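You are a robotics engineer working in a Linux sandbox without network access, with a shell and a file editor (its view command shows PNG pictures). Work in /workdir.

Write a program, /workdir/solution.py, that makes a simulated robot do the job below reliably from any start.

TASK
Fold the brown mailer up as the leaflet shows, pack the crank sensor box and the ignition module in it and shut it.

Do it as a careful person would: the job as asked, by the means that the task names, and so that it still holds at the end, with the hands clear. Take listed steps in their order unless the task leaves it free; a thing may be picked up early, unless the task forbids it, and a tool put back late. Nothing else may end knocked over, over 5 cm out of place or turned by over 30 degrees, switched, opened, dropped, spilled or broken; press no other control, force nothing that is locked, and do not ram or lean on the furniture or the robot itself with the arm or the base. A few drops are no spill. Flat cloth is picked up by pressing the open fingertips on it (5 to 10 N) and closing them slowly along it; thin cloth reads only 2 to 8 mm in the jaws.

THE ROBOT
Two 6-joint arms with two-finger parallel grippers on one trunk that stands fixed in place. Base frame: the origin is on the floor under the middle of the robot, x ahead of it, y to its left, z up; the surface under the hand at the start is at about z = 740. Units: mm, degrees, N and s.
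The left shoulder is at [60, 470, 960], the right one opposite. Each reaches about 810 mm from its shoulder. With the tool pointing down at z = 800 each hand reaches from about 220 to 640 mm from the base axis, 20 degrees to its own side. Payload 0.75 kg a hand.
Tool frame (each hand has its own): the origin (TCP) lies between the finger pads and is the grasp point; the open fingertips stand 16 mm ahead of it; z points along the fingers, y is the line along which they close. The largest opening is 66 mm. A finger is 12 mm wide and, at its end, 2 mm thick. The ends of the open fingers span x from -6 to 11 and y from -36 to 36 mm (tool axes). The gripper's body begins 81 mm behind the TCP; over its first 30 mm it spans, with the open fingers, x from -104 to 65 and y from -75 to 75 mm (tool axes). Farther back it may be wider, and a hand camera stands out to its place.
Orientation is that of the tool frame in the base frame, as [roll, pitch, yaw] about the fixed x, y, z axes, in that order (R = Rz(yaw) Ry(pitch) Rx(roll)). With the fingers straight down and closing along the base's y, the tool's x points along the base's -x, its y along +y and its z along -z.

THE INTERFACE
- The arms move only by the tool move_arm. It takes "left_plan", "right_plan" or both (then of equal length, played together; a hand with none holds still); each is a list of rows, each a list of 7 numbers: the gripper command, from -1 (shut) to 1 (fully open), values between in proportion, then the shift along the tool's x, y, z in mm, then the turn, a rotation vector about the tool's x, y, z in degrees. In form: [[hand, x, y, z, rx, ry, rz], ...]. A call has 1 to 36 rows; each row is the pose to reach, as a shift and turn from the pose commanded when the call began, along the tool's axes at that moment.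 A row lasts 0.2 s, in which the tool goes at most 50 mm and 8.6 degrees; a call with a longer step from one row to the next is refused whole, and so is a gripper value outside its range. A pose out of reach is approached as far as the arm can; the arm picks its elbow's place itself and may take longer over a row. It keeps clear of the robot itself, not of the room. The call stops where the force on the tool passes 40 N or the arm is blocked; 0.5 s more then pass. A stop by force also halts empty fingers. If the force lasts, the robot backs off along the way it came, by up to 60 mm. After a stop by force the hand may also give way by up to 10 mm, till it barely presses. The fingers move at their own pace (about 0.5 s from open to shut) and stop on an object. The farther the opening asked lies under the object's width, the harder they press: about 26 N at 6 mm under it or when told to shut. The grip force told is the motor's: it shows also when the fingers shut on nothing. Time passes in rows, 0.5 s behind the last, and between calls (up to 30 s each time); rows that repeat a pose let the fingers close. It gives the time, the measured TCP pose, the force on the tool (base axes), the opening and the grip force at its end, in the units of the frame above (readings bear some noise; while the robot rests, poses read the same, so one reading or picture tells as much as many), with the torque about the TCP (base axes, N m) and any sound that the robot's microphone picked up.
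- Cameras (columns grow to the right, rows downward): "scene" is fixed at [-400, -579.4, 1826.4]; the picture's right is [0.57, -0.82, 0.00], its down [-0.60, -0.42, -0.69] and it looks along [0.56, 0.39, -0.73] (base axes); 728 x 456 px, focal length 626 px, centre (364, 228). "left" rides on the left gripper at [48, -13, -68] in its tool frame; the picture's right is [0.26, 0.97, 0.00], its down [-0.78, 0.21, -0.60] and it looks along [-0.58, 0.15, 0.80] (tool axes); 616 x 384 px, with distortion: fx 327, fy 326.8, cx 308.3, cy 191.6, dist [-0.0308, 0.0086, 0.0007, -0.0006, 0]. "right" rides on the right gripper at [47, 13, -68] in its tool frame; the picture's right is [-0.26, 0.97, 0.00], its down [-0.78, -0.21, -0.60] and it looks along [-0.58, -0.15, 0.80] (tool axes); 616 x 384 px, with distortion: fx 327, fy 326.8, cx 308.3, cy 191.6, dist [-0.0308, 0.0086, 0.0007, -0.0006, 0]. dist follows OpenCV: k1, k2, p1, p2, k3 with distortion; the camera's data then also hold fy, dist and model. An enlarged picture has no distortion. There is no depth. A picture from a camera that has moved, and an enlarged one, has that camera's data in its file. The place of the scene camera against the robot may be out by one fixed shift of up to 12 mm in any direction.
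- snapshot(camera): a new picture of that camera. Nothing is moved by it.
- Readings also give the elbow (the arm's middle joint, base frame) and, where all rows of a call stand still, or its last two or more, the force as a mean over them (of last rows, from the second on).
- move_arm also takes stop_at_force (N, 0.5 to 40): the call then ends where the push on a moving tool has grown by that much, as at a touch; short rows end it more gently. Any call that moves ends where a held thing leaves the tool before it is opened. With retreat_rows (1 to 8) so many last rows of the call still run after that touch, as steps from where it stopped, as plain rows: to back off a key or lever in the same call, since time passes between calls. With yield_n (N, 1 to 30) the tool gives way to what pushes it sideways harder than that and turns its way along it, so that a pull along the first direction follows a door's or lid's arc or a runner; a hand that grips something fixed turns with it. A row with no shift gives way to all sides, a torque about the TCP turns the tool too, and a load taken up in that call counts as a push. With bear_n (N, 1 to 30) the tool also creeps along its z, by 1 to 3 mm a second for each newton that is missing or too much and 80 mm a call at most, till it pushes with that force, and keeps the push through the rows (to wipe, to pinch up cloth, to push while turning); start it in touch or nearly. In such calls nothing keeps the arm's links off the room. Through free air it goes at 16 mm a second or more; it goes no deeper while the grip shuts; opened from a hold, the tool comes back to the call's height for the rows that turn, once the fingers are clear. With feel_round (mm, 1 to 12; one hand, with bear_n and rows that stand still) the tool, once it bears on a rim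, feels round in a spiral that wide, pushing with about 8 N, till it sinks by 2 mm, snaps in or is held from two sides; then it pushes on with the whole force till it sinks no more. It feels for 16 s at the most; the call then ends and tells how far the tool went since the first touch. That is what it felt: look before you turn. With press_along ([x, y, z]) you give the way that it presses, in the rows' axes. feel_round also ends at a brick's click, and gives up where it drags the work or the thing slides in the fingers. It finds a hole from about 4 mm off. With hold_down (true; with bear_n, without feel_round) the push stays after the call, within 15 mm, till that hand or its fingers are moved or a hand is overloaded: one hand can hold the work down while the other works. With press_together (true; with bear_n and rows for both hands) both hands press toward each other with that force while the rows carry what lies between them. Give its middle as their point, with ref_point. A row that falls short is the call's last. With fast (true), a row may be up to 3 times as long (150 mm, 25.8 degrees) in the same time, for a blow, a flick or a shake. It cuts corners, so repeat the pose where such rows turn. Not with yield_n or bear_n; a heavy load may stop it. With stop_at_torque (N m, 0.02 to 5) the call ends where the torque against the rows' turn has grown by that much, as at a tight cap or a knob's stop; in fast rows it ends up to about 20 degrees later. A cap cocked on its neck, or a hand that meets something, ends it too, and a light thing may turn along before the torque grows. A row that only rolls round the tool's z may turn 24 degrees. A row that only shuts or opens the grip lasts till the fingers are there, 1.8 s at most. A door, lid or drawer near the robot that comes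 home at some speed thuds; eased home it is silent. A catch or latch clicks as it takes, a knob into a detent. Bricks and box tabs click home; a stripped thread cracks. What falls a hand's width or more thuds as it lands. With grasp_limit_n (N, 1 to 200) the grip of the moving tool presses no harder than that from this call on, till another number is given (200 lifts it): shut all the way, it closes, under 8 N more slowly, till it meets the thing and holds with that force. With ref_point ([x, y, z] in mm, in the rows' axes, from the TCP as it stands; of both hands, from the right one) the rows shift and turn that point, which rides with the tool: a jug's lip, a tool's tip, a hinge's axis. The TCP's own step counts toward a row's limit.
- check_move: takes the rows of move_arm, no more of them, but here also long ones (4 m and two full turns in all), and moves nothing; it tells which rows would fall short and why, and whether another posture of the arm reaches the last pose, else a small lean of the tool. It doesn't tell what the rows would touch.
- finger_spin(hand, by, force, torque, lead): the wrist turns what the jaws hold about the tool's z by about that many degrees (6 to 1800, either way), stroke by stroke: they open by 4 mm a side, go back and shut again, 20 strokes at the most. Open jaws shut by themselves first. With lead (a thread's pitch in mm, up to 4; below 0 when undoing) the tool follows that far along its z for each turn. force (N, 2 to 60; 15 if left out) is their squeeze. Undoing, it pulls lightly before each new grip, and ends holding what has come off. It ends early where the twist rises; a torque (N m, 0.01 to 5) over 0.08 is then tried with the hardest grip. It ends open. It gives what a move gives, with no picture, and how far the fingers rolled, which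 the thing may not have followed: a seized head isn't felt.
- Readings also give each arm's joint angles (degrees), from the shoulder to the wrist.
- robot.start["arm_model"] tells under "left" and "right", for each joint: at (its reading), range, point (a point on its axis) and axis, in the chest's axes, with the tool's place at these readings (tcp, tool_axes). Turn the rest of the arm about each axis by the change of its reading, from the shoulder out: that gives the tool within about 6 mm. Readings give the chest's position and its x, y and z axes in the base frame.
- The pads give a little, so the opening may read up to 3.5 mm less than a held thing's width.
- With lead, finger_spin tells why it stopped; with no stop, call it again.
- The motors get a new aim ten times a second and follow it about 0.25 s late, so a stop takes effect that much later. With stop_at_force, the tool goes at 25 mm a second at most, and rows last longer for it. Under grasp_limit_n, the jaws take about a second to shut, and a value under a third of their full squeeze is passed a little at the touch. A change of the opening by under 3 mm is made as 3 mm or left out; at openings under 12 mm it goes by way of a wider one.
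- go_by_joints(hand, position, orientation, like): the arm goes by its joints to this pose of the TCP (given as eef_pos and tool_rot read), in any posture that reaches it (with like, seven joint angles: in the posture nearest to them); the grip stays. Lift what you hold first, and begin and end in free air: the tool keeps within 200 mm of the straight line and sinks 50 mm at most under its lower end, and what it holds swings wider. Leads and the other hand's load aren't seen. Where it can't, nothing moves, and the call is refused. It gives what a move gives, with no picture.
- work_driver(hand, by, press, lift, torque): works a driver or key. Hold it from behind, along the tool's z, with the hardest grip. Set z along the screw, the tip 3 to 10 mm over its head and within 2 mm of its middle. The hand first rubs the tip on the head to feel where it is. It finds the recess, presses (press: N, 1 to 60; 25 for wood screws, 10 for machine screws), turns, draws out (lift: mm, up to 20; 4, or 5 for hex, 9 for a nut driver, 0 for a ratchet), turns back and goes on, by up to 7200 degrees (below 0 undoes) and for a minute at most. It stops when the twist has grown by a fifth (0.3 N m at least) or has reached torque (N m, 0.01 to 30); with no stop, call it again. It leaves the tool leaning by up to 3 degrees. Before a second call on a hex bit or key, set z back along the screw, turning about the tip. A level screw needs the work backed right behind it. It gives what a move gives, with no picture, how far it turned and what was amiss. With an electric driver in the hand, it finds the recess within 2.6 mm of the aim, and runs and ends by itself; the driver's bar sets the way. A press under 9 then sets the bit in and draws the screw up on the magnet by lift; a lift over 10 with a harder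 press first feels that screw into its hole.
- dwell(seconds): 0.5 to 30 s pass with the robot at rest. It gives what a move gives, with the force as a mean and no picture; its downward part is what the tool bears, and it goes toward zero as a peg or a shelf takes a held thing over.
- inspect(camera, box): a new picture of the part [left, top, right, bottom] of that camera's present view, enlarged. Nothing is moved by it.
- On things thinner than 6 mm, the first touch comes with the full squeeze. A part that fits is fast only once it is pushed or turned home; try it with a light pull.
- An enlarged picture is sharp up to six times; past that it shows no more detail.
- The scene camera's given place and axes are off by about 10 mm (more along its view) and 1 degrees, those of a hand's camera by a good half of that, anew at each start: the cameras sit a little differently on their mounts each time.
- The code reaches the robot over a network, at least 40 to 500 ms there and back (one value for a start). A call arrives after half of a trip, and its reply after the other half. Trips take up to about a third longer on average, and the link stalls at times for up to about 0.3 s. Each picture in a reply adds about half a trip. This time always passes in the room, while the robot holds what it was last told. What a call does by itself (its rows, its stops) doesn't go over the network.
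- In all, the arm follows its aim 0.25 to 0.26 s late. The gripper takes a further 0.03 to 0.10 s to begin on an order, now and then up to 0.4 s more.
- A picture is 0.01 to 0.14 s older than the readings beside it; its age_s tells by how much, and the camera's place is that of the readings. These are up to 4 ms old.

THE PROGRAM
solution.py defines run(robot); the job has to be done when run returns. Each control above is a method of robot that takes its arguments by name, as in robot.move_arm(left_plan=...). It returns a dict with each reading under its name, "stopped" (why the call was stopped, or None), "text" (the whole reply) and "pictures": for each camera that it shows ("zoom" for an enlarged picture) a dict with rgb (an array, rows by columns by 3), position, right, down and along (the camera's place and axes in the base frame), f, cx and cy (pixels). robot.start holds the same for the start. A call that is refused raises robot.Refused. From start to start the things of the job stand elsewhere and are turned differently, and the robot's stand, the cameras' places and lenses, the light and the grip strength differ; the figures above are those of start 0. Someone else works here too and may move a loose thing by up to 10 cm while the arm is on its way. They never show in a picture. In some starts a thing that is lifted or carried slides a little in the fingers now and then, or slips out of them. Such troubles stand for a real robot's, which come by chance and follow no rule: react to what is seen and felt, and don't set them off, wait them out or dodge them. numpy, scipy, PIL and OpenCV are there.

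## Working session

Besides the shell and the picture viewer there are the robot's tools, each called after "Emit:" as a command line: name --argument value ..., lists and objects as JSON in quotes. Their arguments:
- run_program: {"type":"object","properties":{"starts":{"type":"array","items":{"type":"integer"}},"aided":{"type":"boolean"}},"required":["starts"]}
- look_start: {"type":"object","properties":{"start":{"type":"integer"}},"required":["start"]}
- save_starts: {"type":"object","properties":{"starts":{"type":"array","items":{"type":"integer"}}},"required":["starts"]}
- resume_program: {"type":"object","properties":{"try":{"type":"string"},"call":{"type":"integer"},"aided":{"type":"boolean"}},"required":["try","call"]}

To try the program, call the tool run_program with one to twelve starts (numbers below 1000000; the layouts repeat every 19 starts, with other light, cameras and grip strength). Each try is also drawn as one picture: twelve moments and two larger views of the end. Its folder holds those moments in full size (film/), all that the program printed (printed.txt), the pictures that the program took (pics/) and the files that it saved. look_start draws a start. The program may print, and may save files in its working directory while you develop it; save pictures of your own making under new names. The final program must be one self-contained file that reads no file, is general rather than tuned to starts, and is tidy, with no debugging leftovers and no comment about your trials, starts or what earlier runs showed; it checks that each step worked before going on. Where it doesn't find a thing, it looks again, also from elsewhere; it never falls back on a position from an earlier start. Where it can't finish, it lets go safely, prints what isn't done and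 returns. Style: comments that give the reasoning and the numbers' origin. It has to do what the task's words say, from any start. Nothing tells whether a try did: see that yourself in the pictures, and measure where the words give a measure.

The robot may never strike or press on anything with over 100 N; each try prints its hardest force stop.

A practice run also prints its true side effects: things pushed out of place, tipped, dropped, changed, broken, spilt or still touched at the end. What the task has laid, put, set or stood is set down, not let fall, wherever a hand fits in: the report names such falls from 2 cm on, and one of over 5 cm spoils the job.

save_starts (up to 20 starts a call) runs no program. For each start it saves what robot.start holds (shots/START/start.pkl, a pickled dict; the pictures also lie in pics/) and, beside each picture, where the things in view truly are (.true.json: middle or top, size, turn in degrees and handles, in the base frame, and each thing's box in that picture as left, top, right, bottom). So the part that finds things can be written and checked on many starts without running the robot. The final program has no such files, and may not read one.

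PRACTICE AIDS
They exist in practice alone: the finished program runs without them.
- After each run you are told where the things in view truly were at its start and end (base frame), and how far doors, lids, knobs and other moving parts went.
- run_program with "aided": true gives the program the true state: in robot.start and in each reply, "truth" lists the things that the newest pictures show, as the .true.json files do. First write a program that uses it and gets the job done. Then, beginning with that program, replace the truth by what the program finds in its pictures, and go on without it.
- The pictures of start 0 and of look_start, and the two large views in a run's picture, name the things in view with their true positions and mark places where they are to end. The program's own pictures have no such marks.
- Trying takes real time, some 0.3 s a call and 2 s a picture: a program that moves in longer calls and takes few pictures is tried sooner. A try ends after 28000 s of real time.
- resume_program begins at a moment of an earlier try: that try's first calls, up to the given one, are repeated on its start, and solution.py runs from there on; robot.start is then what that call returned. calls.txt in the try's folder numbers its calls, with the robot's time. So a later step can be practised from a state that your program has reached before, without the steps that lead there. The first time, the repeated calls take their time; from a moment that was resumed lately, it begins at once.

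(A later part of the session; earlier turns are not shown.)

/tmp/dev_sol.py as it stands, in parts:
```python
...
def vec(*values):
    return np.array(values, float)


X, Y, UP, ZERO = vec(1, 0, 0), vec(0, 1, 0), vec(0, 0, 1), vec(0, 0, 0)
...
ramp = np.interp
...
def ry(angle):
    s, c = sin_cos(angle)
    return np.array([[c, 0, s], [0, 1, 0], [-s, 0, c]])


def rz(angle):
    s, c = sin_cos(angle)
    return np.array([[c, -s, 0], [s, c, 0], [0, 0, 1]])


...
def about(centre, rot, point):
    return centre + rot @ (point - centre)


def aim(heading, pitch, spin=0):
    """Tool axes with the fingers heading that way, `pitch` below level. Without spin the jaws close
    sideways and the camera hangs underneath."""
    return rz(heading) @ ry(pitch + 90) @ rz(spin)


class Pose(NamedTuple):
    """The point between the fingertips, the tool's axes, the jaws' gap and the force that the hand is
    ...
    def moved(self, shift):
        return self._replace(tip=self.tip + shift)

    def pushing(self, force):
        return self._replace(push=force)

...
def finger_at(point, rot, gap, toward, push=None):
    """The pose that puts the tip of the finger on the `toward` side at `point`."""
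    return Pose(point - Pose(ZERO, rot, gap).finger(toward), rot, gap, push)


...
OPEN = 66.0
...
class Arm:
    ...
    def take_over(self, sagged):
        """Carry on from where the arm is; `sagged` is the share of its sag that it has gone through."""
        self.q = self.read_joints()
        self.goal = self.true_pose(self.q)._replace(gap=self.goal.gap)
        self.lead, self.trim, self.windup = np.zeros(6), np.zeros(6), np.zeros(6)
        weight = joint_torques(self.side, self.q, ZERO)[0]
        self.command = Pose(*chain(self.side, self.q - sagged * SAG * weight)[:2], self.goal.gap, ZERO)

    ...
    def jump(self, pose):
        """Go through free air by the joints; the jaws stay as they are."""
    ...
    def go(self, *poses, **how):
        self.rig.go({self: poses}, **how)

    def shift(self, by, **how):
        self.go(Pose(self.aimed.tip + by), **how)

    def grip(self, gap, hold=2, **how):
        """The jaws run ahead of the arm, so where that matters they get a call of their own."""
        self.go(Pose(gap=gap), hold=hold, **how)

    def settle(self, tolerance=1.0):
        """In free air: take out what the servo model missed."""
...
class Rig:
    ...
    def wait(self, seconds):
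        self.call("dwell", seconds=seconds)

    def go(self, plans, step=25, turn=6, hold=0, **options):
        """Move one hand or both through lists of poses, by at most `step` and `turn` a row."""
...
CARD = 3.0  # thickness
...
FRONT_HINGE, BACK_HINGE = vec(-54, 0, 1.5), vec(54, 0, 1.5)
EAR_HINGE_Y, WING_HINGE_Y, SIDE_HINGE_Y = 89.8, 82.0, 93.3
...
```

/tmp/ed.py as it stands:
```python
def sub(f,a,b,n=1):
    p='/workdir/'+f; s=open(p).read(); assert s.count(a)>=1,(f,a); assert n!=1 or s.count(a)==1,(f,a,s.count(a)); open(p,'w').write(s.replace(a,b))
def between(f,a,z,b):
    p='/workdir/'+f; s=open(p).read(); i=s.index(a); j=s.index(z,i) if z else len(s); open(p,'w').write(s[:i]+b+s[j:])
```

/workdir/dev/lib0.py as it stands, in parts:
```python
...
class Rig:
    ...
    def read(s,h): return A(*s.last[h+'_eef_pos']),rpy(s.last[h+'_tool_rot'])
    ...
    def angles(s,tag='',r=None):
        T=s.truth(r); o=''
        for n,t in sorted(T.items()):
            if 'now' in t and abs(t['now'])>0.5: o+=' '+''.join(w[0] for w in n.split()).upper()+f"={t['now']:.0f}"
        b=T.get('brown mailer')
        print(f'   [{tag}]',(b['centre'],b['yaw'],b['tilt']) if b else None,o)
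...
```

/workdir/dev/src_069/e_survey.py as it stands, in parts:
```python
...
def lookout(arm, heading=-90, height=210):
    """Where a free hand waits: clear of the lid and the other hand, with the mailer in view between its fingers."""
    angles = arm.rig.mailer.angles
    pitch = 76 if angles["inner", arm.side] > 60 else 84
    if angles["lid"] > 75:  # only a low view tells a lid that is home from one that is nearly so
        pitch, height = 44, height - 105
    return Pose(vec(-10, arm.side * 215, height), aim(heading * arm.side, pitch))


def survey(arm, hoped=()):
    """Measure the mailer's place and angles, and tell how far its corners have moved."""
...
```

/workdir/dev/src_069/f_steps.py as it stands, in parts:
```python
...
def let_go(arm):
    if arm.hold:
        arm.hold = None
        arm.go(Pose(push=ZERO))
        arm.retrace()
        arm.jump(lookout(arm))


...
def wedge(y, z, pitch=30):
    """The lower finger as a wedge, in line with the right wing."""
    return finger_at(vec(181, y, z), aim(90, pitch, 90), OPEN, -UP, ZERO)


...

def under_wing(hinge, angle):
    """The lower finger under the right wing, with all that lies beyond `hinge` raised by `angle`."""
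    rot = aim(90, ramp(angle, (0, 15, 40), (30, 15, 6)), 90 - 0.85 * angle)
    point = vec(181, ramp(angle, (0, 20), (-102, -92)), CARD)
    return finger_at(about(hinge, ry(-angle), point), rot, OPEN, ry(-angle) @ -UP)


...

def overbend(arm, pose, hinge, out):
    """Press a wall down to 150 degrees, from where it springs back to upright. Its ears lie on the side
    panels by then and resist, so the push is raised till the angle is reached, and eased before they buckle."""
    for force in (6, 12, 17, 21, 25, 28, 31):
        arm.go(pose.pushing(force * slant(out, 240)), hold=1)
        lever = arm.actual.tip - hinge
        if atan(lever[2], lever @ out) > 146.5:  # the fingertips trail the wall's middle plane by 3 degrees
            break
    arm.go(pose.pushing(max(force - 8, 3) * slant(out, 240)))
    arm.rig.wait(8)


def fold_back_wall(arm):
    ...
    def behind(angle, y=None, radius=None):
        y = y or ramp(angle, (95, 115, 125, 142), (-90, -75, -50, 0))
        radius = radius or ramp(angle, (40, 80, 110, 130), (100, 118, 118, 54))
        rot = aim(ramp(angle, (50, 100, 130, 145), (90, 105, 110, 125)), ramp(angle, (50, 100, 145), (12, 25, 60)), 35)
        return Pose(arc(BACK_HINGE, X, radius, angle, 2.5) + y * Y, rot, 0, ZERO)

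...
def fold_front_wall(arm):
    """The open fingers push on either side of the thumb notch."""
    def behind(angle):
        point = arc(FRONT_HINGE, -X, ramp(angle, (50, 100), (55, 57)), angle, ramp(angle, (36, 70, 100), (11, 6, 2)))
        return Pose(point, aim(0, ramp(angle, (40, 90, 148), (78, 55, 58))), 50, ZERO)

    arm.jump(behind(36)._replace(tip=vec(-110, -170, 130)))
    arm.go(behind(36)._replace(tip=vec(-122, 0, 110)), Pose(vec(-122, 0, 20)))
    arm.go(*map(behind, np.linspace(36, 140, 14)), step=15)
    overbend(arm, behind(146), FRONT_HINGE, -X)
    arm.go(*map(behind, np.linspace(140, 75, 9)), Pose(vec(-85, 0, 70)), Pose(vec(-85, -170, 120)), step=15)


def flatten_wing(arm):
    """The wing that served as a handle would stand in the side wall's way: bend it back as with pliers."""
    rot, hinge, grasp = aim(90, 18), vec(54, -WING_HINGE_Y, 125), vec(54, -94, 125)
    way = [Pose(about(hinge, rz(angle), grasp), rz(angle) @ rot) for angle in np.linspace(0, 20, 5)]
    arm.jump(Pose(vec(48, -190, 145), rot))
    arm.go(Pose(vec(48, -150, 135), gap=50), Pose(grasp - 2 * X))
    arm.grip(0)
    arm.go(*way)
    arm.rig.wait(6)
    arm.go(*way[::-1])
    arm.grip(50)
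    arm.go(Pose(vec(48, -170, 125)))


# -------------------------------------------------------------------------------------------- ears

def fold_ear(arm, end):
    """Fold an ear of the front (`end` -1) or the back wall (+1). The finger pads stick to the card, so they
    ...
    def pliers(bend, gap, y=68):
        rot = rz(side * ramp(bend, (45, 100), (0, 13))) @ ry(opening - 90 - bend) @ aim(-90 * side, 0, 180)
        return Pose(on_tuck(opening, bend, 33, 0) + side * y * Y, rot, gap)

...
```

View /tmp/m.png

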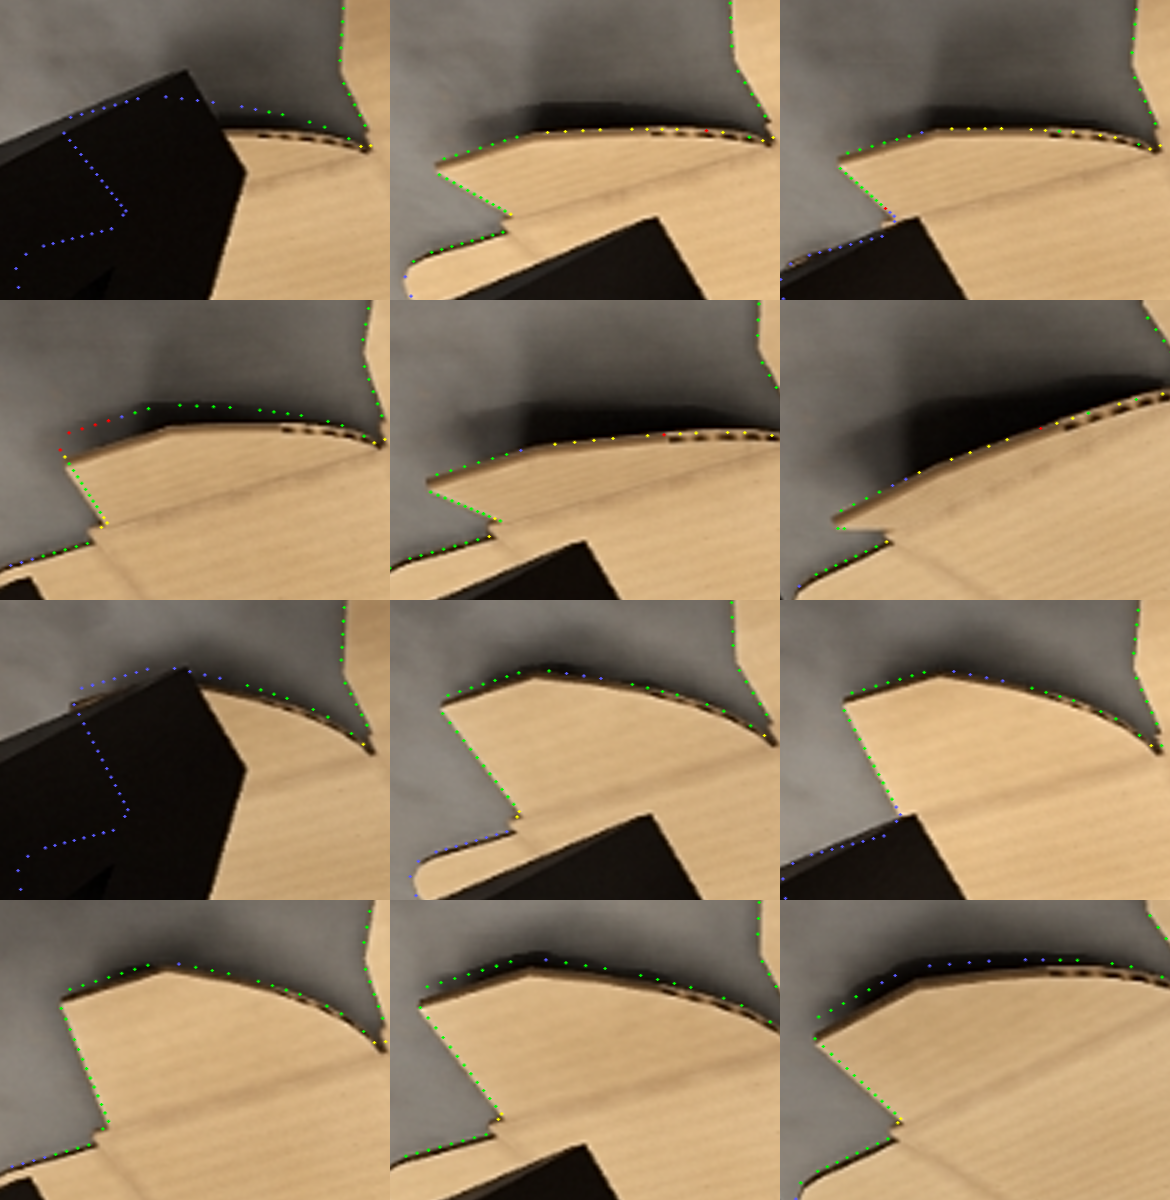

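```bash
cd /workdir && cat > /tmp/e.py <<'EOF'
exec(open('dev/ed.py').read())
sub('src/e_survey.py','''    if angles["lid"] > 75:  # only a low view''','''    if angles["back"] < 20 and arm.side < 0:  # else a finger hides the right wing, which serves as a handle
        pitch = 72
    if angles["lid"] > 75:  # only a low view''')
between('src/f_steps.py','def under_wing(hinge, angle):','def overbend(','''def wing_depth(mailer):
    """The y to which the finger goes under the wing. A steep one would fold away if lifted far from its crease."""
    return ramp(mailer.angles["wing", -1], (19, 32), (-102, -88))


def under_wing(mailer, hinge, angle):
    """The lower finger under the right wing, with all that lies beyond `hinge` raised by `angle`."""
    rot = aim(90, ramp(angle, (0, 15, 40), (30, 15, 6)), 90 - 0.85 * angle)
    point = vec(181, wing_depth(mailer) + ramp(angle, (0, 20), (0, 10)), CARD)
    return finger_at(about(hinge, ry(-angle), point), rot, OPEN, ry(-angle) @ -UP)


def reach_under_wing(arm, y):
    arm.jump(wedge(-175, 80, 40))
    arm.go(wedge(-165, 40, 40), wedge(-155, 10, 32))
    arm.settle()
    arm.go(wedge(-148, 1).pushing(-2 * UP), wedge(-128, 1).pushing(-2 * UP), wedge(y, 2), step=8)


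def crease_front_wall(arm):
    """Swing the whole blank up about the front crease while the other hand holds the front wall. This
    leaves the wall standing at some 25 degrees, enough for a finger to get under it."""
    raised = partial(under_wing, arm.rig.mailer, FRONT_HINGE)
    reach_under_wing(arm, wing_depth(arm.rig.mailer))
    arm.go(*map(raised, (2, 5, 10, 20, 30, 40, 50, 60, 69)), step=15)
    arm.go(*map(raised, (55, 45, 35, 27)), step=20)
    let_go(arm.other)
    arm.go(*map(raised, (20, 10, 5, 0)), step=15)
    arm.shift(-60 * Y)
    arm.shift(60 * UP)


def raise_back_wall(arm):
    raised = partial(under_wing, arm.rig.mailer, BACK_HINGE)
    way = [*map(raised, (2, 5, 10, 20, 30, 40, 50, 60, 70, 80, 90, 100))]
    reach_under_wing(arm, wing_depth(arm.rig.mailer))
    arm.go(*way, Pose(raised(114).tip), step=15)
    arm.rig.wait(5)  # a crease creeps while it is held, and keeps more of its bend
    arm.go(*way[:5:-1], step=20)
    arm.shift(-70 * Y)


''')
sub('src/f_steps.py','''    way = [Pose(about(hinge, rz(angle), grasp), rz(angle) @ rot) for angle in np.linspace(0, 20, 5)]
    arm.jump(Pose(vec(48, -190, 145), rot))
    arm.go(Pose(vec(48, -150, 135), gap=50), Pose(grasp - 2 * X))
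''','''    bent = max(arm.rig.mailer.angles["wing", -1], 20)
    way = [Pose(about(hinge, rz(angle), grasp), rz(angle) @ rot) for angle in np.linspace(0, bent, 5)]
    arm.jump(Pose(vec(48, -190, 145), rot))
    arm.go(Pose(vec(ramp(bent, (20, 40), (48, 38)), -150, 135), gap=50), Pose(grasp - 2 * X))
''')
EOF
python3 /tmp/e.py; grep -n "def overbend" -B4 src/f_steps.py; cat > dev/x_199.py <<'EOF'


_crease = crease_walls
def crease_walls(rig):
    right, wing = rig.right, ("wing", -1)
    for arm in rig.arms.values():
        arm.take_over(1.0)
    rig.mailer.place = vec(347, 2, 2)
    survey(right, {wing: 20})
    _crease(rig)
STAGES = tuple((crease_walls if s.__name__ == "crease_walls" else s, n) for s, n in STAGES)
EOF
python3 dev/dry2.py 12 fast=1 2>&1 | tail -9; python3 build.py resume=070_start199:191 stop=fold_ears extra=x_199
```

```text
207-    arm.go(*way[:5:-1], step=20)
208-    arm.shift(-70 * Y)
209-
210-
211:def overbend(arm, pose, hinge, out):
The mailer is folded, packed and shut.
12 calls 563 t 1021
LIFT THE WING | r fin/table 4@12:115
CREASE THE FRONT WALL | r fin/table 4@12:130
RAISE THE BACK WALL | r fin/table 4@12:148
RAISE THE RIGHT SIDE | HANDS r.tip 15@12:323
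RAISE THE LEFT SIDE | HANDS r.rail 15@12:392
FOLD THE TUCK FLAP | HANDS r.rail 24@12:492 | HANDS r.cam 23@12:492
FOLD THE LEFT WING | HANDS r.rail 25@12:504
```

Emit:
resume_program --try "069_start199" --call 211 --aided true

```text
start 199: the program ran to its end; ended at 456 s after 67 calls; force stops 1, the hardest at 43 N; side effects: none; picture: runs/074_start199/film.png
truly, at the start (base frame, mm): brown mailer middle [369.0, -103.0, 741.0], turned -95.0 degrees; crank sensor box middle [471.0, -358.0, 749.0], turned -122.0 degrees; brown mailer inside top [373.0, -103.0, 743.0], turned -95.0 degrees; ignition module middle [452.0, 157.0, 748.0], turned 115.0 degrees; brown mailer left wall top middle [384.0, 56.0, 741.0], turned to 0.0 degrees (shut 90.0, open 0.0); brown mailer left outer wall middle [381.0, 21.0, 741.0], turned to -0.0 degrees (shut 90.0, open 0.0); brown mailer left inner wall middle [387.0, 90.0, 741.0], turned to 0.0 degrees (shut 90.0, open 0.0); brown mailer left front ear middle [296.0, 18.0, 741.0], turned to -0.0 degrees (shut 90.0, open 0.0); brown mailer left back ear middle [463.0, 3.0, 741.0], turned to 0.0 degrees (shut 90.0, open 0.0); brown mailer front wall middle [284.0, -95.0, 741.0], turned to 0.0 degrees (shut 90.0, open 0.0); brown mailer right inner wall middle [352.0, -296.0, 741.0], turned to 0.0 degrees (shut 90.0, open 0.0); brown mailer right back ear middle [443.0, -224.0, 741.0], turned to 0.0 degrees (shut 90.0, open 0.0); brown mailer right wall top middle [355.0, -262.0, 741.0], turned to 0.0 degrees (shut 90.0, open 0.0); brown mailer right lid wing middle [529.0, -223.0, 741.0], turned to 0.0 degrees (shut 90.0, open 0.0); brown mailer back wall middle [455.0, -111.0, 741.0], turned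 to -0.0 degrees (shut 90.0, open 0.0); brown mailer right outer wall middle [358.0, -228.0, 741.0], turned to -0.0 degrees (shut 90.0, open 0.0)
truly, at the end (base frame, mm): brown mailer middle [417.0, 0.0, 741.0], turned -90.0 degrees; crank sensor box middle [542.0, -365.0, 749.0], turned 164.0 degrees; brown mailer inside top [421.0, 0.0, 743.0], turned -90.0 degrees; ignition module middle [544.0, 364.0, 748.0], turned -164.0 degrees; brown mailer left inner wall middle [415.0, 193.0, 751.0], turned to 0.3 degrees (shut 90.0, open 0.0); brown mailer left wall top middle [415.0, 159.0, 748.0], turned to -0.0 degrees (shut 90.0, open 0.0); brown mailer left outer wall middle [416.0, 125.0, 744.0], turned to 5.2 degrees (shut 90.0, open 0.0); brown mailer left lid wing middle [549.0, 106.0, 805.0], turned to -1.3 degrees (shut 90.0, open 0.0); brown mailer left front ear middle [334.0, 112.0, 753.0], turned to 11.0 degrees (shut 90.0, open 0.0); brown mailer left back ear middle [498.0, 114.0, 753.0], turned to 11.2 degrees (shut 90.0, open 0.0); brown mailer right lid wing middle [528.0, -86.0, 812.0], turned to 79.2 degrees (shut 90.0, open 0.0); brown mailer right inner wall middle [418.0, -194.0, 742.0], turned to 0.3 degrees (shut 90.0, open 0.0); brown mailer right wall top middle [418.0, -160.0, 742.0], turned to 0.2 degrees (shut 90.0, open 0.0); brown mailer right outer wall middle [418.0, -125.0, 742.0], turned to 0.0 degrees (shut 90.0, open 0.0); brown mailer tuck flap middle [574.0, 1.0, 881.0], turned to 1.3 degrees (shut 90.0, open 0.0); brown mailer right front ear middle [334.0, -115.0, 749.0], turned to 0.0 degrees (shut 90.0, open 0.0)
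truly, parts that move: brown mailer left wall top turns from 90 (shut) to 0 (open) degrees: 0 at the start, -0.2 to 0 on the way, -0 at the end; brown mailer left outer wall turns from 90 (shut) to 0 (open) degrees: -0 at the start, -0 to 34 on the way, 5.2 at the end; brown mailer left inner wall turns from 90 (shut) to 0 (open) degrees: 0 at the start, 0 to 0.3 on the way, 0.3 at the end; brown mailer left front ear turns from 90 (shut) to 0 (open) degrees: -0 at the start, -0 to 31.4 on the way, 11 at the end; brown mailer left back ear turns from 90 (shut) to 0 (open) degrees: 0 at the start, 0 to 31.6 on the way, 11.2 at the end; brown mailer front wall turns from 90 (shut) to 0 (open) degrees: 0 at the start, 0 to 21.8 on the way, 14.1 at the end; brown mailer right inner wall turns from 90 (shut) to 0 (open) degrees: 0 at the start, 0 to 0.3 on the way, 0.3 at the end; brown mailer right back ear turns from 90 (shut) to 0 (open) degrees: 0 at the start, 0 to 0 on the way, 0 at the end
Stopped: the mailer could not be made out. Not done: fold the front and back wall, fold the ears, roll in the side walls, pack the goods, fold the tuck flap and the wings, shut the lid
```

```bash
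cd /workdir && cat runs/074_start199/log.txt
```

```text
  [193] q0.30    FW=23? RLW=34
  [195] q0.30    RLW=37(35)
raise the back wall (195, 319s)
  [200] q0.28    
  [210] q0.25    BW=57 RLW=34
  [215] q0.26    L=-2?
slide (215, 362s)
  [227] q0.23 moved [-1.9  2.1  0. ]   
fold the back wall (227, 381s)
  [236] q0.31    L=0
   STOP 244 stopped in row 2 (right hand): the force on the tool passed its limit at 43 N (the readings are from after the stop); the commanded pose is now the me
BLOCKED stopped in row 2 (right hand): the force on the tool passed its limit at 43 N (the readings are from after the stop); the commanded pose is now the measured one
  [252] q0.09 moved [ 1.9 -2.1  0.6] err [-0.  -2.5  0.3]  BW=35? LFE=0(11) LBE=-20(11) LOW=0(5) RBE=-12(0) RLW=39(79)
  [254] q0.06    BW=34? LFE=0(11) LBE=-1(11) LOW=0(5) RBE=-12? RLW=37(79)
  [256] q-0.01 moved [ 2.7 23.   0.4] err [ 0.8 22.7  0.1]  BW=90? L=4? LFE=0(11) LBE=-15(11) LOW=0(5) RBE=9(0) RLW=36(79)
  [258] q0.08 moved [ 2.  -1.5  0.6]   BW=34? L=5? LFE=0(11) LBE=-1(11) LOW=0(5) RBE=-13? RLW=36(79)
FAILED the mailer could not be made out
END calls 258 t 455.5 cpu 30 FW=23 BW=54 RLW=35
```

```bash
cd /workdir && python3 dev/mv2.py 074_start199 237 244 r "right lid wing,back wall,lid"; cat > /tmp/e.py <<'EOF'
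exec(open('dev/ed.py').read())
sub('src/f_steps.py','''(95, 115, 125, 142), (-90, -75, -50, 0))''','''(95, 115, 125, 142), (wing_depth(arm.rig.mailer) + 12, -75, -50, 0))''')
EOF
python3 /tmp/e.py; python3 build.py resume=070_start199:191 stop=fold_ears extra=x_199
```

```text
237 go_b t396 | r aim -10 -214 210 off 71 16 -74 F 0 0 1 w66 || rlw=35 bw=54 bw@61 -1 2  
238 move t398 | r aim 129 -90 70 off 1 1 2 F -4 -1 2 w0 || rlw=35 bw=54 l=0 bw@61 -1 2  
239 move t404 | r aim 13 -0 37 off 26 -1 32 F -3 -8 16 w0 || rlw=134 bw=-1 l=104 bw@61 13 50  
240 move t405 | r aim 11 0 34 off 25 2 37 F -3 -10 21 w0 || rlw=134 bw=2 l=104 bw@61 15 53  
241 move t406 | r aim 11 0 34 off 21 5 36 F 5 -7 28 w0 || rlw=134 bw=2 l=106 bw@61 16 54  
242 move t407 | r aim 11 0 34 off 21 5 36 F 9 -3 34 w0 || rlw=134 bw=2 l=107 bw@61 16 53  
243 move t408 | r aim 11 0 34 off 21 5 36 F 9 -5 35 w0 || rlw=134 bw=2 l=107 bw@61 16 53  
244 move t410 | r aim 11 0 34 off 21 5 38 F -4 -3 3 w0 || rlw=135 bw=4 l=104 bw@62 15 53 stopped in row 2 (right hand): the force on the tool passed  
```

Emit:
resume_program --try "069_start199" --call 211 --aided true

```text
start 199: the program ran to its end; ended at 580 s after 120 calls; force stops 0; side effects: none; picture: runs/075_start199/film.png
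truly, at the start (base frame, mm): brown mailer middle [369.0, -103.0, 741.0], turned -95.0 degrees; crank sensor box middle [471.0, -358.0, 749.0], turned -122.0 degrees; brown mailer inside top [373.0, -103.0, 743.0], turned -95.0 degrees; ignition module middle [452.0, 157.0, 748.0], turned 115.0 degrees; brown mailer left wall top middle [384.0, 56.0, 741.0], turned to 0.0 degrees (shut 90.0, open 0.0); brown mailer left outer wall middle [381.0, 21.0, 741.0], turned to -0.0 degrees (shut 90.0, open 0.0); brown mailer left inner wall middle [387.0, 90.0, 741.0], turned to 0.0 degrees (shut 90.0, open 0.0); brown mailer left front ear middle [296.0, 18.0, 741.0], turned to -0.0 degrees (shut 90.0, open 0.0); brown mailer left back ear middle [463.0, 3.0, 741.0], turned to 0.0 degrees (shut 90.0, open 0.0); brown mailer front wall middle [284.0, -95.0, 741.0], turned to 0.0 degrees (shut 90.0, open 0.0); brown mailer right inner wall middle [352.0, -296.0, 741.0], turned to 0.0 degrees (shut 90.0, open 0.0); brown mailer right back ear middle [443.0, -224.0, 741.0], turned to 0.0 degrees (shut 90.0, open 0.0); brown mailer right wall top middle [355.0, -262.0, 741.0], turned to 0.0 degrees (shut 90.0, open 0.0); brown mailer right lid wing middle [529.0, -223.0, 741.0], turned to 0.0 degrees (shut 90.0, open 0.0); brown mailer back wall middle [455.0, -111.0, 741.0], turned to -0.0 degrees (shut 90.0, open 0.0); brown mailer right outer wall middle [358.0, -228.0, 741.0], turned to -0.0 degrees (shut 90.0, open 0.0)
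truly, at the end (base frame, mm): brown mailer middle [415.0, 0.0, 742.0], turned -90.0 degrees; crank sensor box middle [542.0, -365.0, 749.0], turned 164.0 degrees; brown mailer inside top [419.0, 0.0, 743.0], turned -90.0 degrees; ignition module middle [544.0, 364.0, 748.0], turned -164.0 degrees; brown mailer left lid wing middle [465.0, 106.0, 857.0], turned to -1.0 degrees (shut 90.0, open 0.0); brown mailer right lid wing middle [452.0, -100.0, 856.0], turned to 35.7 degrees (shut 90.0, open 0.0); brown mailer left inner wall middle [414.0, 194.0, 742.0], turned to 0.1 degrees (shut 90.0, open 0.0); brown mailer left front ear middle [354.0, 113.0, 771.0], turned to -12.2 degrees (shut 90.0, open 0.0); brown mailer tuck flap middle [461.0, 0.0, 937.0], turned to 0.1 degrees (shut 90.0, open 0.0); brown mailer right front ear middle [355.0, -113.0, 771.0], turned to -12.2 degrees (shut 90.0, open 0.0); brown mailer right inner wall middle [415.0, -194.0, 742.0], turned to 0.3 degrees (shut 90.0, open 0.0); brown mailer left wall top middle [414.0, 160.0, 742.0], turned to 0.5 degrees (shut 90.0, open 0.0); brown mailer left back ear middle [477.0, 112.0, 772.0], turned to -22.7 degrees (shut 90.0, open 0.0); brown mailer right wall top middle [415.0, -160.0, 742.0], turned to 0.1 degrees (shut 90.0, open 0.0); brown mailer right back ear middle [478.0, -111.0, 772.0], turned to -22.7 degrees (shut 90.0, open 0.0); brown mailer left outer wall middle [414.0, 125.0, 742.0], turned to -0.0 degrees (shut 90.0, open 0.0)
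truly, parts that move: brown mailer left wall top turns from 90 (shut) to 0 (open) degrees: 0 at the start, -0.1 to 0.5 on the way, 0.5 at the end; brown mailer left outer wall turns from 90 (shut) to 0 (open) degrees: -0 at the start, -0.1 to 2.8 on the way, -0 at the end; brown mailer left inner wall turns from 90 (shut) to 0 (open) degrees: 0 at the start, 0 to 0.1 on the way, 0.1 at the end; brown mailer left front ear turns from 90 (shut) to 0 (open) degrees: -0 at the start, -27.3 to -0 on the way, -12.2 at the end; brown mailer left back ear turns from 90 (shut) to 0 (open) degrees: 0 at the start, -45.2 to 0.1 on the way, -22.7 at the end; brown mailer front wall turns from 90 (shut) to 0 (open) degrees: 0 at the start, 0 to 148.1 on the way, 87.6 at the end; brown mailer right inner wall turns from 90 (shut) to 0 (open) degrees: 0 at the start, 0 to 0.3 on the way, 0.3 at the end; brown mailer right back ear turns from 90 (shut) to 0 (open) degrees: 0 at the start, -45.2 to 0 on the way, -22.7 at the end
Stopped: could not flatten the wing. Not done: fold the front and back wall, fold the ears, roll in the side walls, pack the goods, fold the tuck flap and the wings, shut the lid
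```

```bash
cd /workdir && cat runs/075_start199/log.txt;  python3 dev/mv2.py 075_start199 237 244 r "right lid wing,back wall,lid"
```

```text
  [193] q0.29    FW=22? RLW=34
  [195] q0.30    RLW=37(35)
raise the back wall (195, 319s)
  [200] q0.27    
  [211] q0.25    BW=53 RLW=35
  [216] q0.26    
slide (216, 363s)
  [228] q0.24    
fold the back wall (228, 382s)
  [235] q0.31    L=-1
  [250] q0.27    BW=91 LBE=-11(-23) RBE=-23
fold the front wall (250, 427s)
  [260] q0.26    FW=21 LBE=-12(-23)
fold the front wall AGAIN (260, 458s)
  [275] q0.27    FW=87 LFE=-10(-12) LBE=-11(-23) RFE=-12
flatten the wing (275, 494s)
  [286] q0.25    LBE=-11(-23) RLW=41(36)
flatten the wing AGAIN (286, 520s)
  [297] q0.27    LBE=-11(-23) RLW=39(36)
flatten the wing AGAIN (297, 546s)
  [308] q0.26    LBE=-10(-23) RLW=41(36)
FAILED could not flatten the wing
END calls 311 t 579.6 cpu 12 FW=87 BW=90 LFE=-11 LBE=-10 RFE=-12 RBE=-23 RLW=41
237 move t396 | r aim 131 -76 66 off -3 2 4 F -4 -2 2 w0 || rlw=35 bw=51 l=-0 bw@60 -1 2  
238 move t402 | r aim 13 0 37 off 12 -7 6 F -3 -6 3 w0 || rlw=35 bw=129 l=1 bw@60 -1 2  
239 move t404 | r aim 11 -0 34 off 9 -6 4 F -1 -6 9 w0 || rlw=35 bw=138 l=1 bw@60 -1 1  
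240 move t405 | r aim 11 -0 34 off 7 -6 1 F 6 0 11 w0 || rlw=35 bw=142 l=1 bw@60 -1 1  
241 move t406 | r aim 11 -0 34 off 5 -6 -1 F 10 2 15 w0 || rlw=35 bw=145 l=1 bw@60 -1 1  
242 move t407 | r aim 11 -0 34 off 4 -6 -3 F 9 -0 16 w0 || rlw=35 bw=147 l=1 bw@60 -1 1  
243 move t408 | r aim 11 -0 34 off 2 -6 -4 F 14 4 17 w0 || rlw=35 bw=149 l=1 bw@60 -1 1  
244 move t409 | r aim 11 -0 34 off 1 -6 -6 F 14 3 18 w0 || rlw=35 bw=151 l=1 bw@60 -1 1  
```

```bash
cd /workdir && python3 dev/mv2.py 075_start199 276 284 r "right lid wing,back wall,lid"; python3 dev/mv2.py 075_start199 251 258 r "front wall"; grep -A1 "flatten" runs/065_start7[02]/log.txt | cut -c1-150
```

```text
276 go_b t498 | r aim -11 -215 210 off 59 28 -59 F 1 0 1 w66 || rlw=35 bw=91 bw@60 -1 2  
277 move t500 | r aim 52 -94 125 off 1 -3 3 F -3 -2 1 w50 || rlw=47 l=1  
278 move t502 | r aim 52 -94 125 off 1 -1 4 F -3 -1 1 w0 || rlw=36 bw=91 l=1 bw@60 -1 2  
279 move t504 | r aim 61 -92 125 off 1 -0 3 F -5 -2 1 w0 || rlw=36 bw=91 l=1 bw@60 -1 2  
280 dwel t511 | r aim 61 -92 125 off 1 -0 3 F -6 -2 2 w0 || rlw=36 bw=91 l=1 bw@60 -1 2  
281 move t513 | r aim 54 -94 125 off 1 -1 -1 F 4 1 -2 w0 || rlw=36 bw=91 l=1 bw@60 -1 2  
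282 move t515 | r aim 54 -94 125 off 1 -2 -2 F 3 1 -3 w50 || rlw=36 bw=98 l=1 bw@60 -1 2  
283 move t517 | r aim 48 -170 125 off 1 -2 -0 F 4 1 -2 w50 || rlw=36 bw=91 bw@60 -1 2  
284 go_b t519 | r aim 48 -170 125 off -58 -48 77 F 0 -1 -2 w50 || rlw=36 bw=91 l=1 bw@60 -1 2  
251 go_b t431 | r aim -8 -215 210 off -100 45 -82 F 2 2 -0 w66 || fw=22 bw@60 -1 2  
252 move t434 | r aim -122 -0 20 off -2 1 1 F 1 1 1 w50 || fw=22 bw@60 -1 2  
253 move t438 | r aim -12 -0 40 off -1 1 2 F -2 -5 2 w50 || fw=22 bw@61 -1 2  
254 move t439 | r aim -8 -0 35 off 3 -6 -5 F -1 -3 1 w50 || fw=22 bw@61 -1 2  
255 move t440 | r aim -8 -0 35 off 3 -4 -3 F -0 -0 -1 w50 || fw=22 bw@61 -1 2  
256 dwel t448 | r aim -8 -0 35 off 3 -4 -3 F 0 -1 -1 w50 || fw=22 bw@60 -1 2  
257 move t454 | r aim -85 -170 120 off 2 1 -1 F 1 3 -1 w50 || fw=22 bw@60 -1 2  
258 go_b t456 | r aim -85 -170 120 off 73 -44 92 F -3 -2 -1 w50 || fw=22 bw@60 -1 2  
runs/065_start70/log.txt:flatten the wing (254, 420s)
runs/065_start70/log.txt-  [265] q0.26    LBE=-11(-18) RLW=0
--
runs/065_start72/log.txt:flatten the wing (236, 380s)
runs/065_start72/log.txt-  [247] q0.28    RLW=-0
```

```bash
cd /workdir && for d in runs/06[0-5]_*; do awk '/^crease the front/{f=1} /^raise the back/{if(f)exit} f' $d/log.txt 2>/dev/null | grep -o "AGAIN\|FW=[-0-9()?]*" | tr '\n' ' '; done; echo; grep -l "front wall AGAIN" runs/0[56]*/log.txt; cat > /tmp/e.py <<'EOF'
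exec(open('dev/ed.py').read())
sub('src/f_steps.py','''    arm.jump(behind(36)._replace(tip=vec(-110, -170, 130)))
    arm.go(behind(36)._replace(tip=vec(-122, 0, 110)), Pose(vec(-122, 0, 20)))
    arm.go(*map(behind, np.linspace(36, 140, 14)), step=15)
''','''    first = arm.rig.mailer.angles["front"] + 9  # the fingertips then pass just under the wall's edge
    beyond = behind(first).moved(vec(-17, 0, -5))
    arm.jump(beyond._replace(tip=vec(-110, -170, 130)))
    arm.go(beyond._replace(tip=vec(-122, 0, 110)), beyond)
    arm.go(*map(behind, np.linspace(first, 140, 14)), step=15)
''')
between('src/f_steps.py','''    rot, hinge, grasp = aim(90, 18)''','''

# -------------------------------------------------------------------------------------------- ears''','''    def pliers(angle, x=54, y=-94, z=125):
        return Pose(about(vec(54, -WING_HINGE_Y, z), rz(-angle), vec(x, y, z)), aim(90 - angle, 18))

    bent = max(arm.rig.mailer.angles["wing", -1], 20)
    way = [*map(pliers, np.linspace(0, -bent, 5))]  # bent back as far as it stood forward, it comes to rest flat
    arm.jump(pliers(0, 48, -190, 145))
    arm.go(pliers(bent - 20, 48, -150, 135)._replace(gap=50), pliers(bent - 20, 52))
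    arm.grip(0)
    arm.go(*way)
    arm.rig.wait(6)
    arm.go(*way[::-1])
    arm.grip(50)
    arm.go(pliers(0, 48, -170))
''')
EOF
python3 /tmp/e.py; sed -n '/^def fold_front_wall/,/^def fold_ear/p' src/f_steps.py; python3 build.py resume=070_start199:191 stop=fold_ears extra=x_199
```

```text
FW=27 FW=26 FW=26 FW=27 FW=26 FW=25 FW=26 FW=26? FW=26 FW=25 FW=26 FW=25 FW=26 FW=27 FW=25? FW=26 FW=26? FW=26 FW=27 FW=26 FW=26 FW=25 FW=26 FW=26 FW=26 FW=26 FW=25 FW=26 FW=26 FW=26 FW=27 FW=26 FW=27 FW=26 FW=26 
runs/053_start12/log.txt
def fold_front_wall(arm):
    """The open fingers push on either side of the thumb notch."""
    def behind(angle):
        point = arc(FRONT_HINGE, -X, ramp(angle, (50, 100), (55, 57)), angle, ramp(angle, (36, 70, 100), (11, 6, 2)))
        return Pose(point, aim(0, ramp(angle, (40, 90, 148), (78, 55, 58))), 50, ZERO)

    first = arm.rig.mailer.angles["front"] + 9  # the fingertips then pass just under the wall's edge
    beyond = behind(first).moved(vec(-17, 0, -5))
    arm.jump(beyond._replace(tip=vec(-110, -170, 130)))
    arm.go(beyond._replace(tip=vec(-122, 0, 110)), beyond)
    arm.go(*map(behind, np.linspace(first, 140, 14)), step=15)
    overbend(arm, behind(146), FRONT_HINGE, -X)
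    arm.go(*map(behind, np.linspace(140, 75, 9)), Pose(vec(-85, 0, 70)), Pose(vec(-85, -170, 120)), step=15)


def flatten_wing(arm):
    """The wing that served as a handle would stand in the side wall's way: bend it back as with pliers."""
    def pliers(angle, x=54, y=-94, z=125):
        return Pose(about(vec(54, -WING_HINGE_Y, z), rz(-angle), vec(x, y, z)), aim(90 - angle, 18))

    bent = max(arm.rig.mailer.angles["wing", -1], 20)
    way = [*map(pliers, np.linspace(0, -bent, 5))]  # bent back as far as it stood forward, it comes to rest flat
    arm.jump(pliers(0, 48, -190, 145))
    arm.go(pliers(bent - 20, 48, -150, 135)._replace(gap=50), pliers(bent - 20, 52))
    arm.grip(0)
    arm.go(*way)
    arm.rig.wait(6)
    arm.go(*way[::-1])
    arm.grip(50)
    arm.go(pliers(0, 48, -170))


# -------------------------------------------------------------------------------------------- ears

def fold_ear(arm, end):
```

Emit:
resume_program --try "069_start199" --call 211 --aided true

```text
start 199: the program ran to its end; ended at 498 s after 88 calls; force stops 0; side effects: none; picture: runs/076_start199/film.png
truly, at the start (base frame, mm): brown mailer middle [369.0, -103.0, 741.0], turned -95.0 degrees; crank sensor box middle [471.0, -358.0, 749.0], turned -122.0 degrees; brown mailer inside top [373.0, -103.0, 743.0], turned -95.0 degrees; ignition module middle [452.0, 157.0, 748.0], turned 115.0 degrees; brown mailer left wall top middle [384.0, 56.0, 741.0], turned to 0.0 degrees (shut 90.0, open 0.0); brown mailer left outer wall middle [381.0, 21.0, 741.0], turned to -0.0 degrees (shut 90.0, open 0.0); brown mailer left inner wall middle [387.0, 90.0, 741.0], turned to 0.0 degrees (shut 90.0, open 0.0); brown mailer left front ear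 middle [296.0, 18.0, 741.0], turned to -0.0 degrees (shut 90.0, open 0.0); brown mailer left back ear middle [463.0, 3.0, 741.0], turned to 0.0 degrees (shut 90.0, open 0.0); brown mailer front wall middle [284.0, -95.0, 741.0], turned to 0.0 degrees (shut 90.0, open 0.0); brown mailer right inner wall middle [352.0, -296.0, 741.0], turned to 0.0 degrees (shut 90.0, open 0.0); brown mailer right back ear middle [443.0, -224.0, 741.0], turned to 0.0 degrees (shut 90.0, open 0.0); brown mailer right wall top middle [355.0, -262.0, 741.0], turned to 0.0 degrees (shut 90.0, open 0.0); brown mailer right lid wing middle [529.0, -223.0, 741.0], turned to 0.0 degrees (shut 90.0, open 0.0); brown mailer back wall middle [455.0, -111.0, 741.0], turned to -0.0 degrees (shut 90.0, open 0.0); brown mailer right outer wall middle [358.0, -228.0, 741.0], turned to -0.0 degrees (shut 90.0, open 0.0)
truly, at the end (base frame, mm): brown mailer middle [416.0, -1.0, 742.0], turned -90.0 degrees; crank sensor box middle [542.0, -365.0, 749.0], turned 164.0 degrees; brown mailer inside top [420.0, -1.0, 743.0], turned -90.0 degrees; ignition module middle [544.0, 364.0, 748.0], turned -164.0 degrees; brown mailer left lid wing middle [474.0, 104.0, 857.0], turned to -1.0 degrees (shut 90.0, open 0.0); brown mailer right lid wing middle [472.0, -106.0, 857.0], turned to 0.8 degrees (shut 90.0, open 0.0); brown mailer left inner wall middle [417.0, 193.0, 742.0], turned to 0.1 degrees (shut 90.0, open 0.0); brown mailer left front ear middle [357.0, 113.0, 771.0], turned to -9.1 degrees (shut 90.0, open 0.0); brown mailer right front ear middle [356.0, -114.0, 771.0], turned to -9.1 degrees (shut 90.0, open 0.0); brown mailer left wall top middle [417.0, 159.0, 742.0], turned to 0.6 degrees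 (shut 90.0, open 0.0); brown mailer right inner wall middle [415.0, -195.0, 742.0], turned to 0.1 degrees (shut 90.0, open 0.0); brown mailer tuck flap middle [473.0, -1.0, 937.0], turned to 0.1 degrees (shut 90.0, open 0.0); brown mailer left back ear middle [480.0, 111.0, 771.0], turned to -19.1 degrees (shut 90.0, open 0.0); brown mailer right wall top middle [415.0, -161.0, 742.0], turned to -0.1 degrees (shut 90.0, open 0.0); brown mailer right back ear middle [478.0, -114.0, 771.0], turned to -19.1 degrees (shut 90.0, open 0.0); brown mailer left outer wall middle [417.0, 124.0, 742.0], turned to -0.0 degrees (shut 90.0, open 0.0)
truly, parts that move: brown mailer left wall top turns from 90 (shut) to 0 (open) degrees: 0 at the start, -0.1 to 0.8 on the way, 0.6 at the end; brown mailer left outer wall turns from 90 (shut) to 0 (open) degrees: -0 at the start, -0.1 to 0.6 on the way, -0 at the end; brown mailer left inner wall turns from 90 (shut) to 0 (open) degrees: 0 at the start, 0 to 0.1 on the way, 0.1 at the end; brown mailer left front ear turns from 90 (shut) to 0 (open) degrees: -0 at the start, -22.8 to -0 on the way, -9.1 at the end; brown mailer left back ear turns from 90 (shut) to 0 (open) degrees: 0 at the start, -38.2 to 0.1 on the way, -19.1 at the end; brown mailer front wall turns from 90 (shut) to 0 (open) degrees: 0 at the start, 0 to 146.5 on the way, 86.4 at the end; brown mailer right inner wall turns from 90 (shut) to 0 (open) degrees: 0 at the start, 0 to 0.2 on the way, 0.1 at the end; brown mailer right back ear turns from 90 (shut) to 0 (open) degrees: 0 at the start, -38.2 to 0 on the way, -19.1 at the end
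The mailer is folded, packed and shut.
```

```bash
cd /workdir && cat runs/076_start199/log.txt
```

```text
  [193] q0.30    FW=23? RLW=34
  [195] q0.29    RLW=38(35)
raise the back wall (195, 320s)
  [200] q0.28    RLW=35?
  [212] q0.26    BW=55 RLW=35
  [217] q0.26    
slide (217, 365s)
  [229] q0.24    
fold the back wall (229, 384s)
  [236] q0.31    L=-0
  [251] q0.28 moved [-2.2 -0.2 -0.7]   BW=91 LBE=-15(-19) RBE=-20
fold the front wall (251, 429s)
  [265] q0.26 moved [2.2 0.7 0.6]   FW=86 LFE=-9 RFE=-9 RLW=37(35)
flatten the wing (265, 464s)
  [276] q0.26    RLW=1
END calls 279 t 497.8 cpu 8 FW=86 BW=88 LFE=-10 LBE=-15 RFE=-8 RBE=-20
```

```bash
cd /workdir && cat > /tmp/e.py <<'EOF'
exec(open('dev/ed.py').read())
sub('src/f_steps.py','''first = arm.rig.mailer.angles["front"] + 9  #''','''first = min(arm.rig.mailer.angles["front"] + 9, 36)  #''')
EOF
python3 /tmp/e.py; python3 dev/dry2.py 12 fast=1 2>&1 | head -2; python3 build.py; cp -r src dev/src_077
```

```text
The mailer is folded, packed and shut.
12 calls 563 t 1021
```

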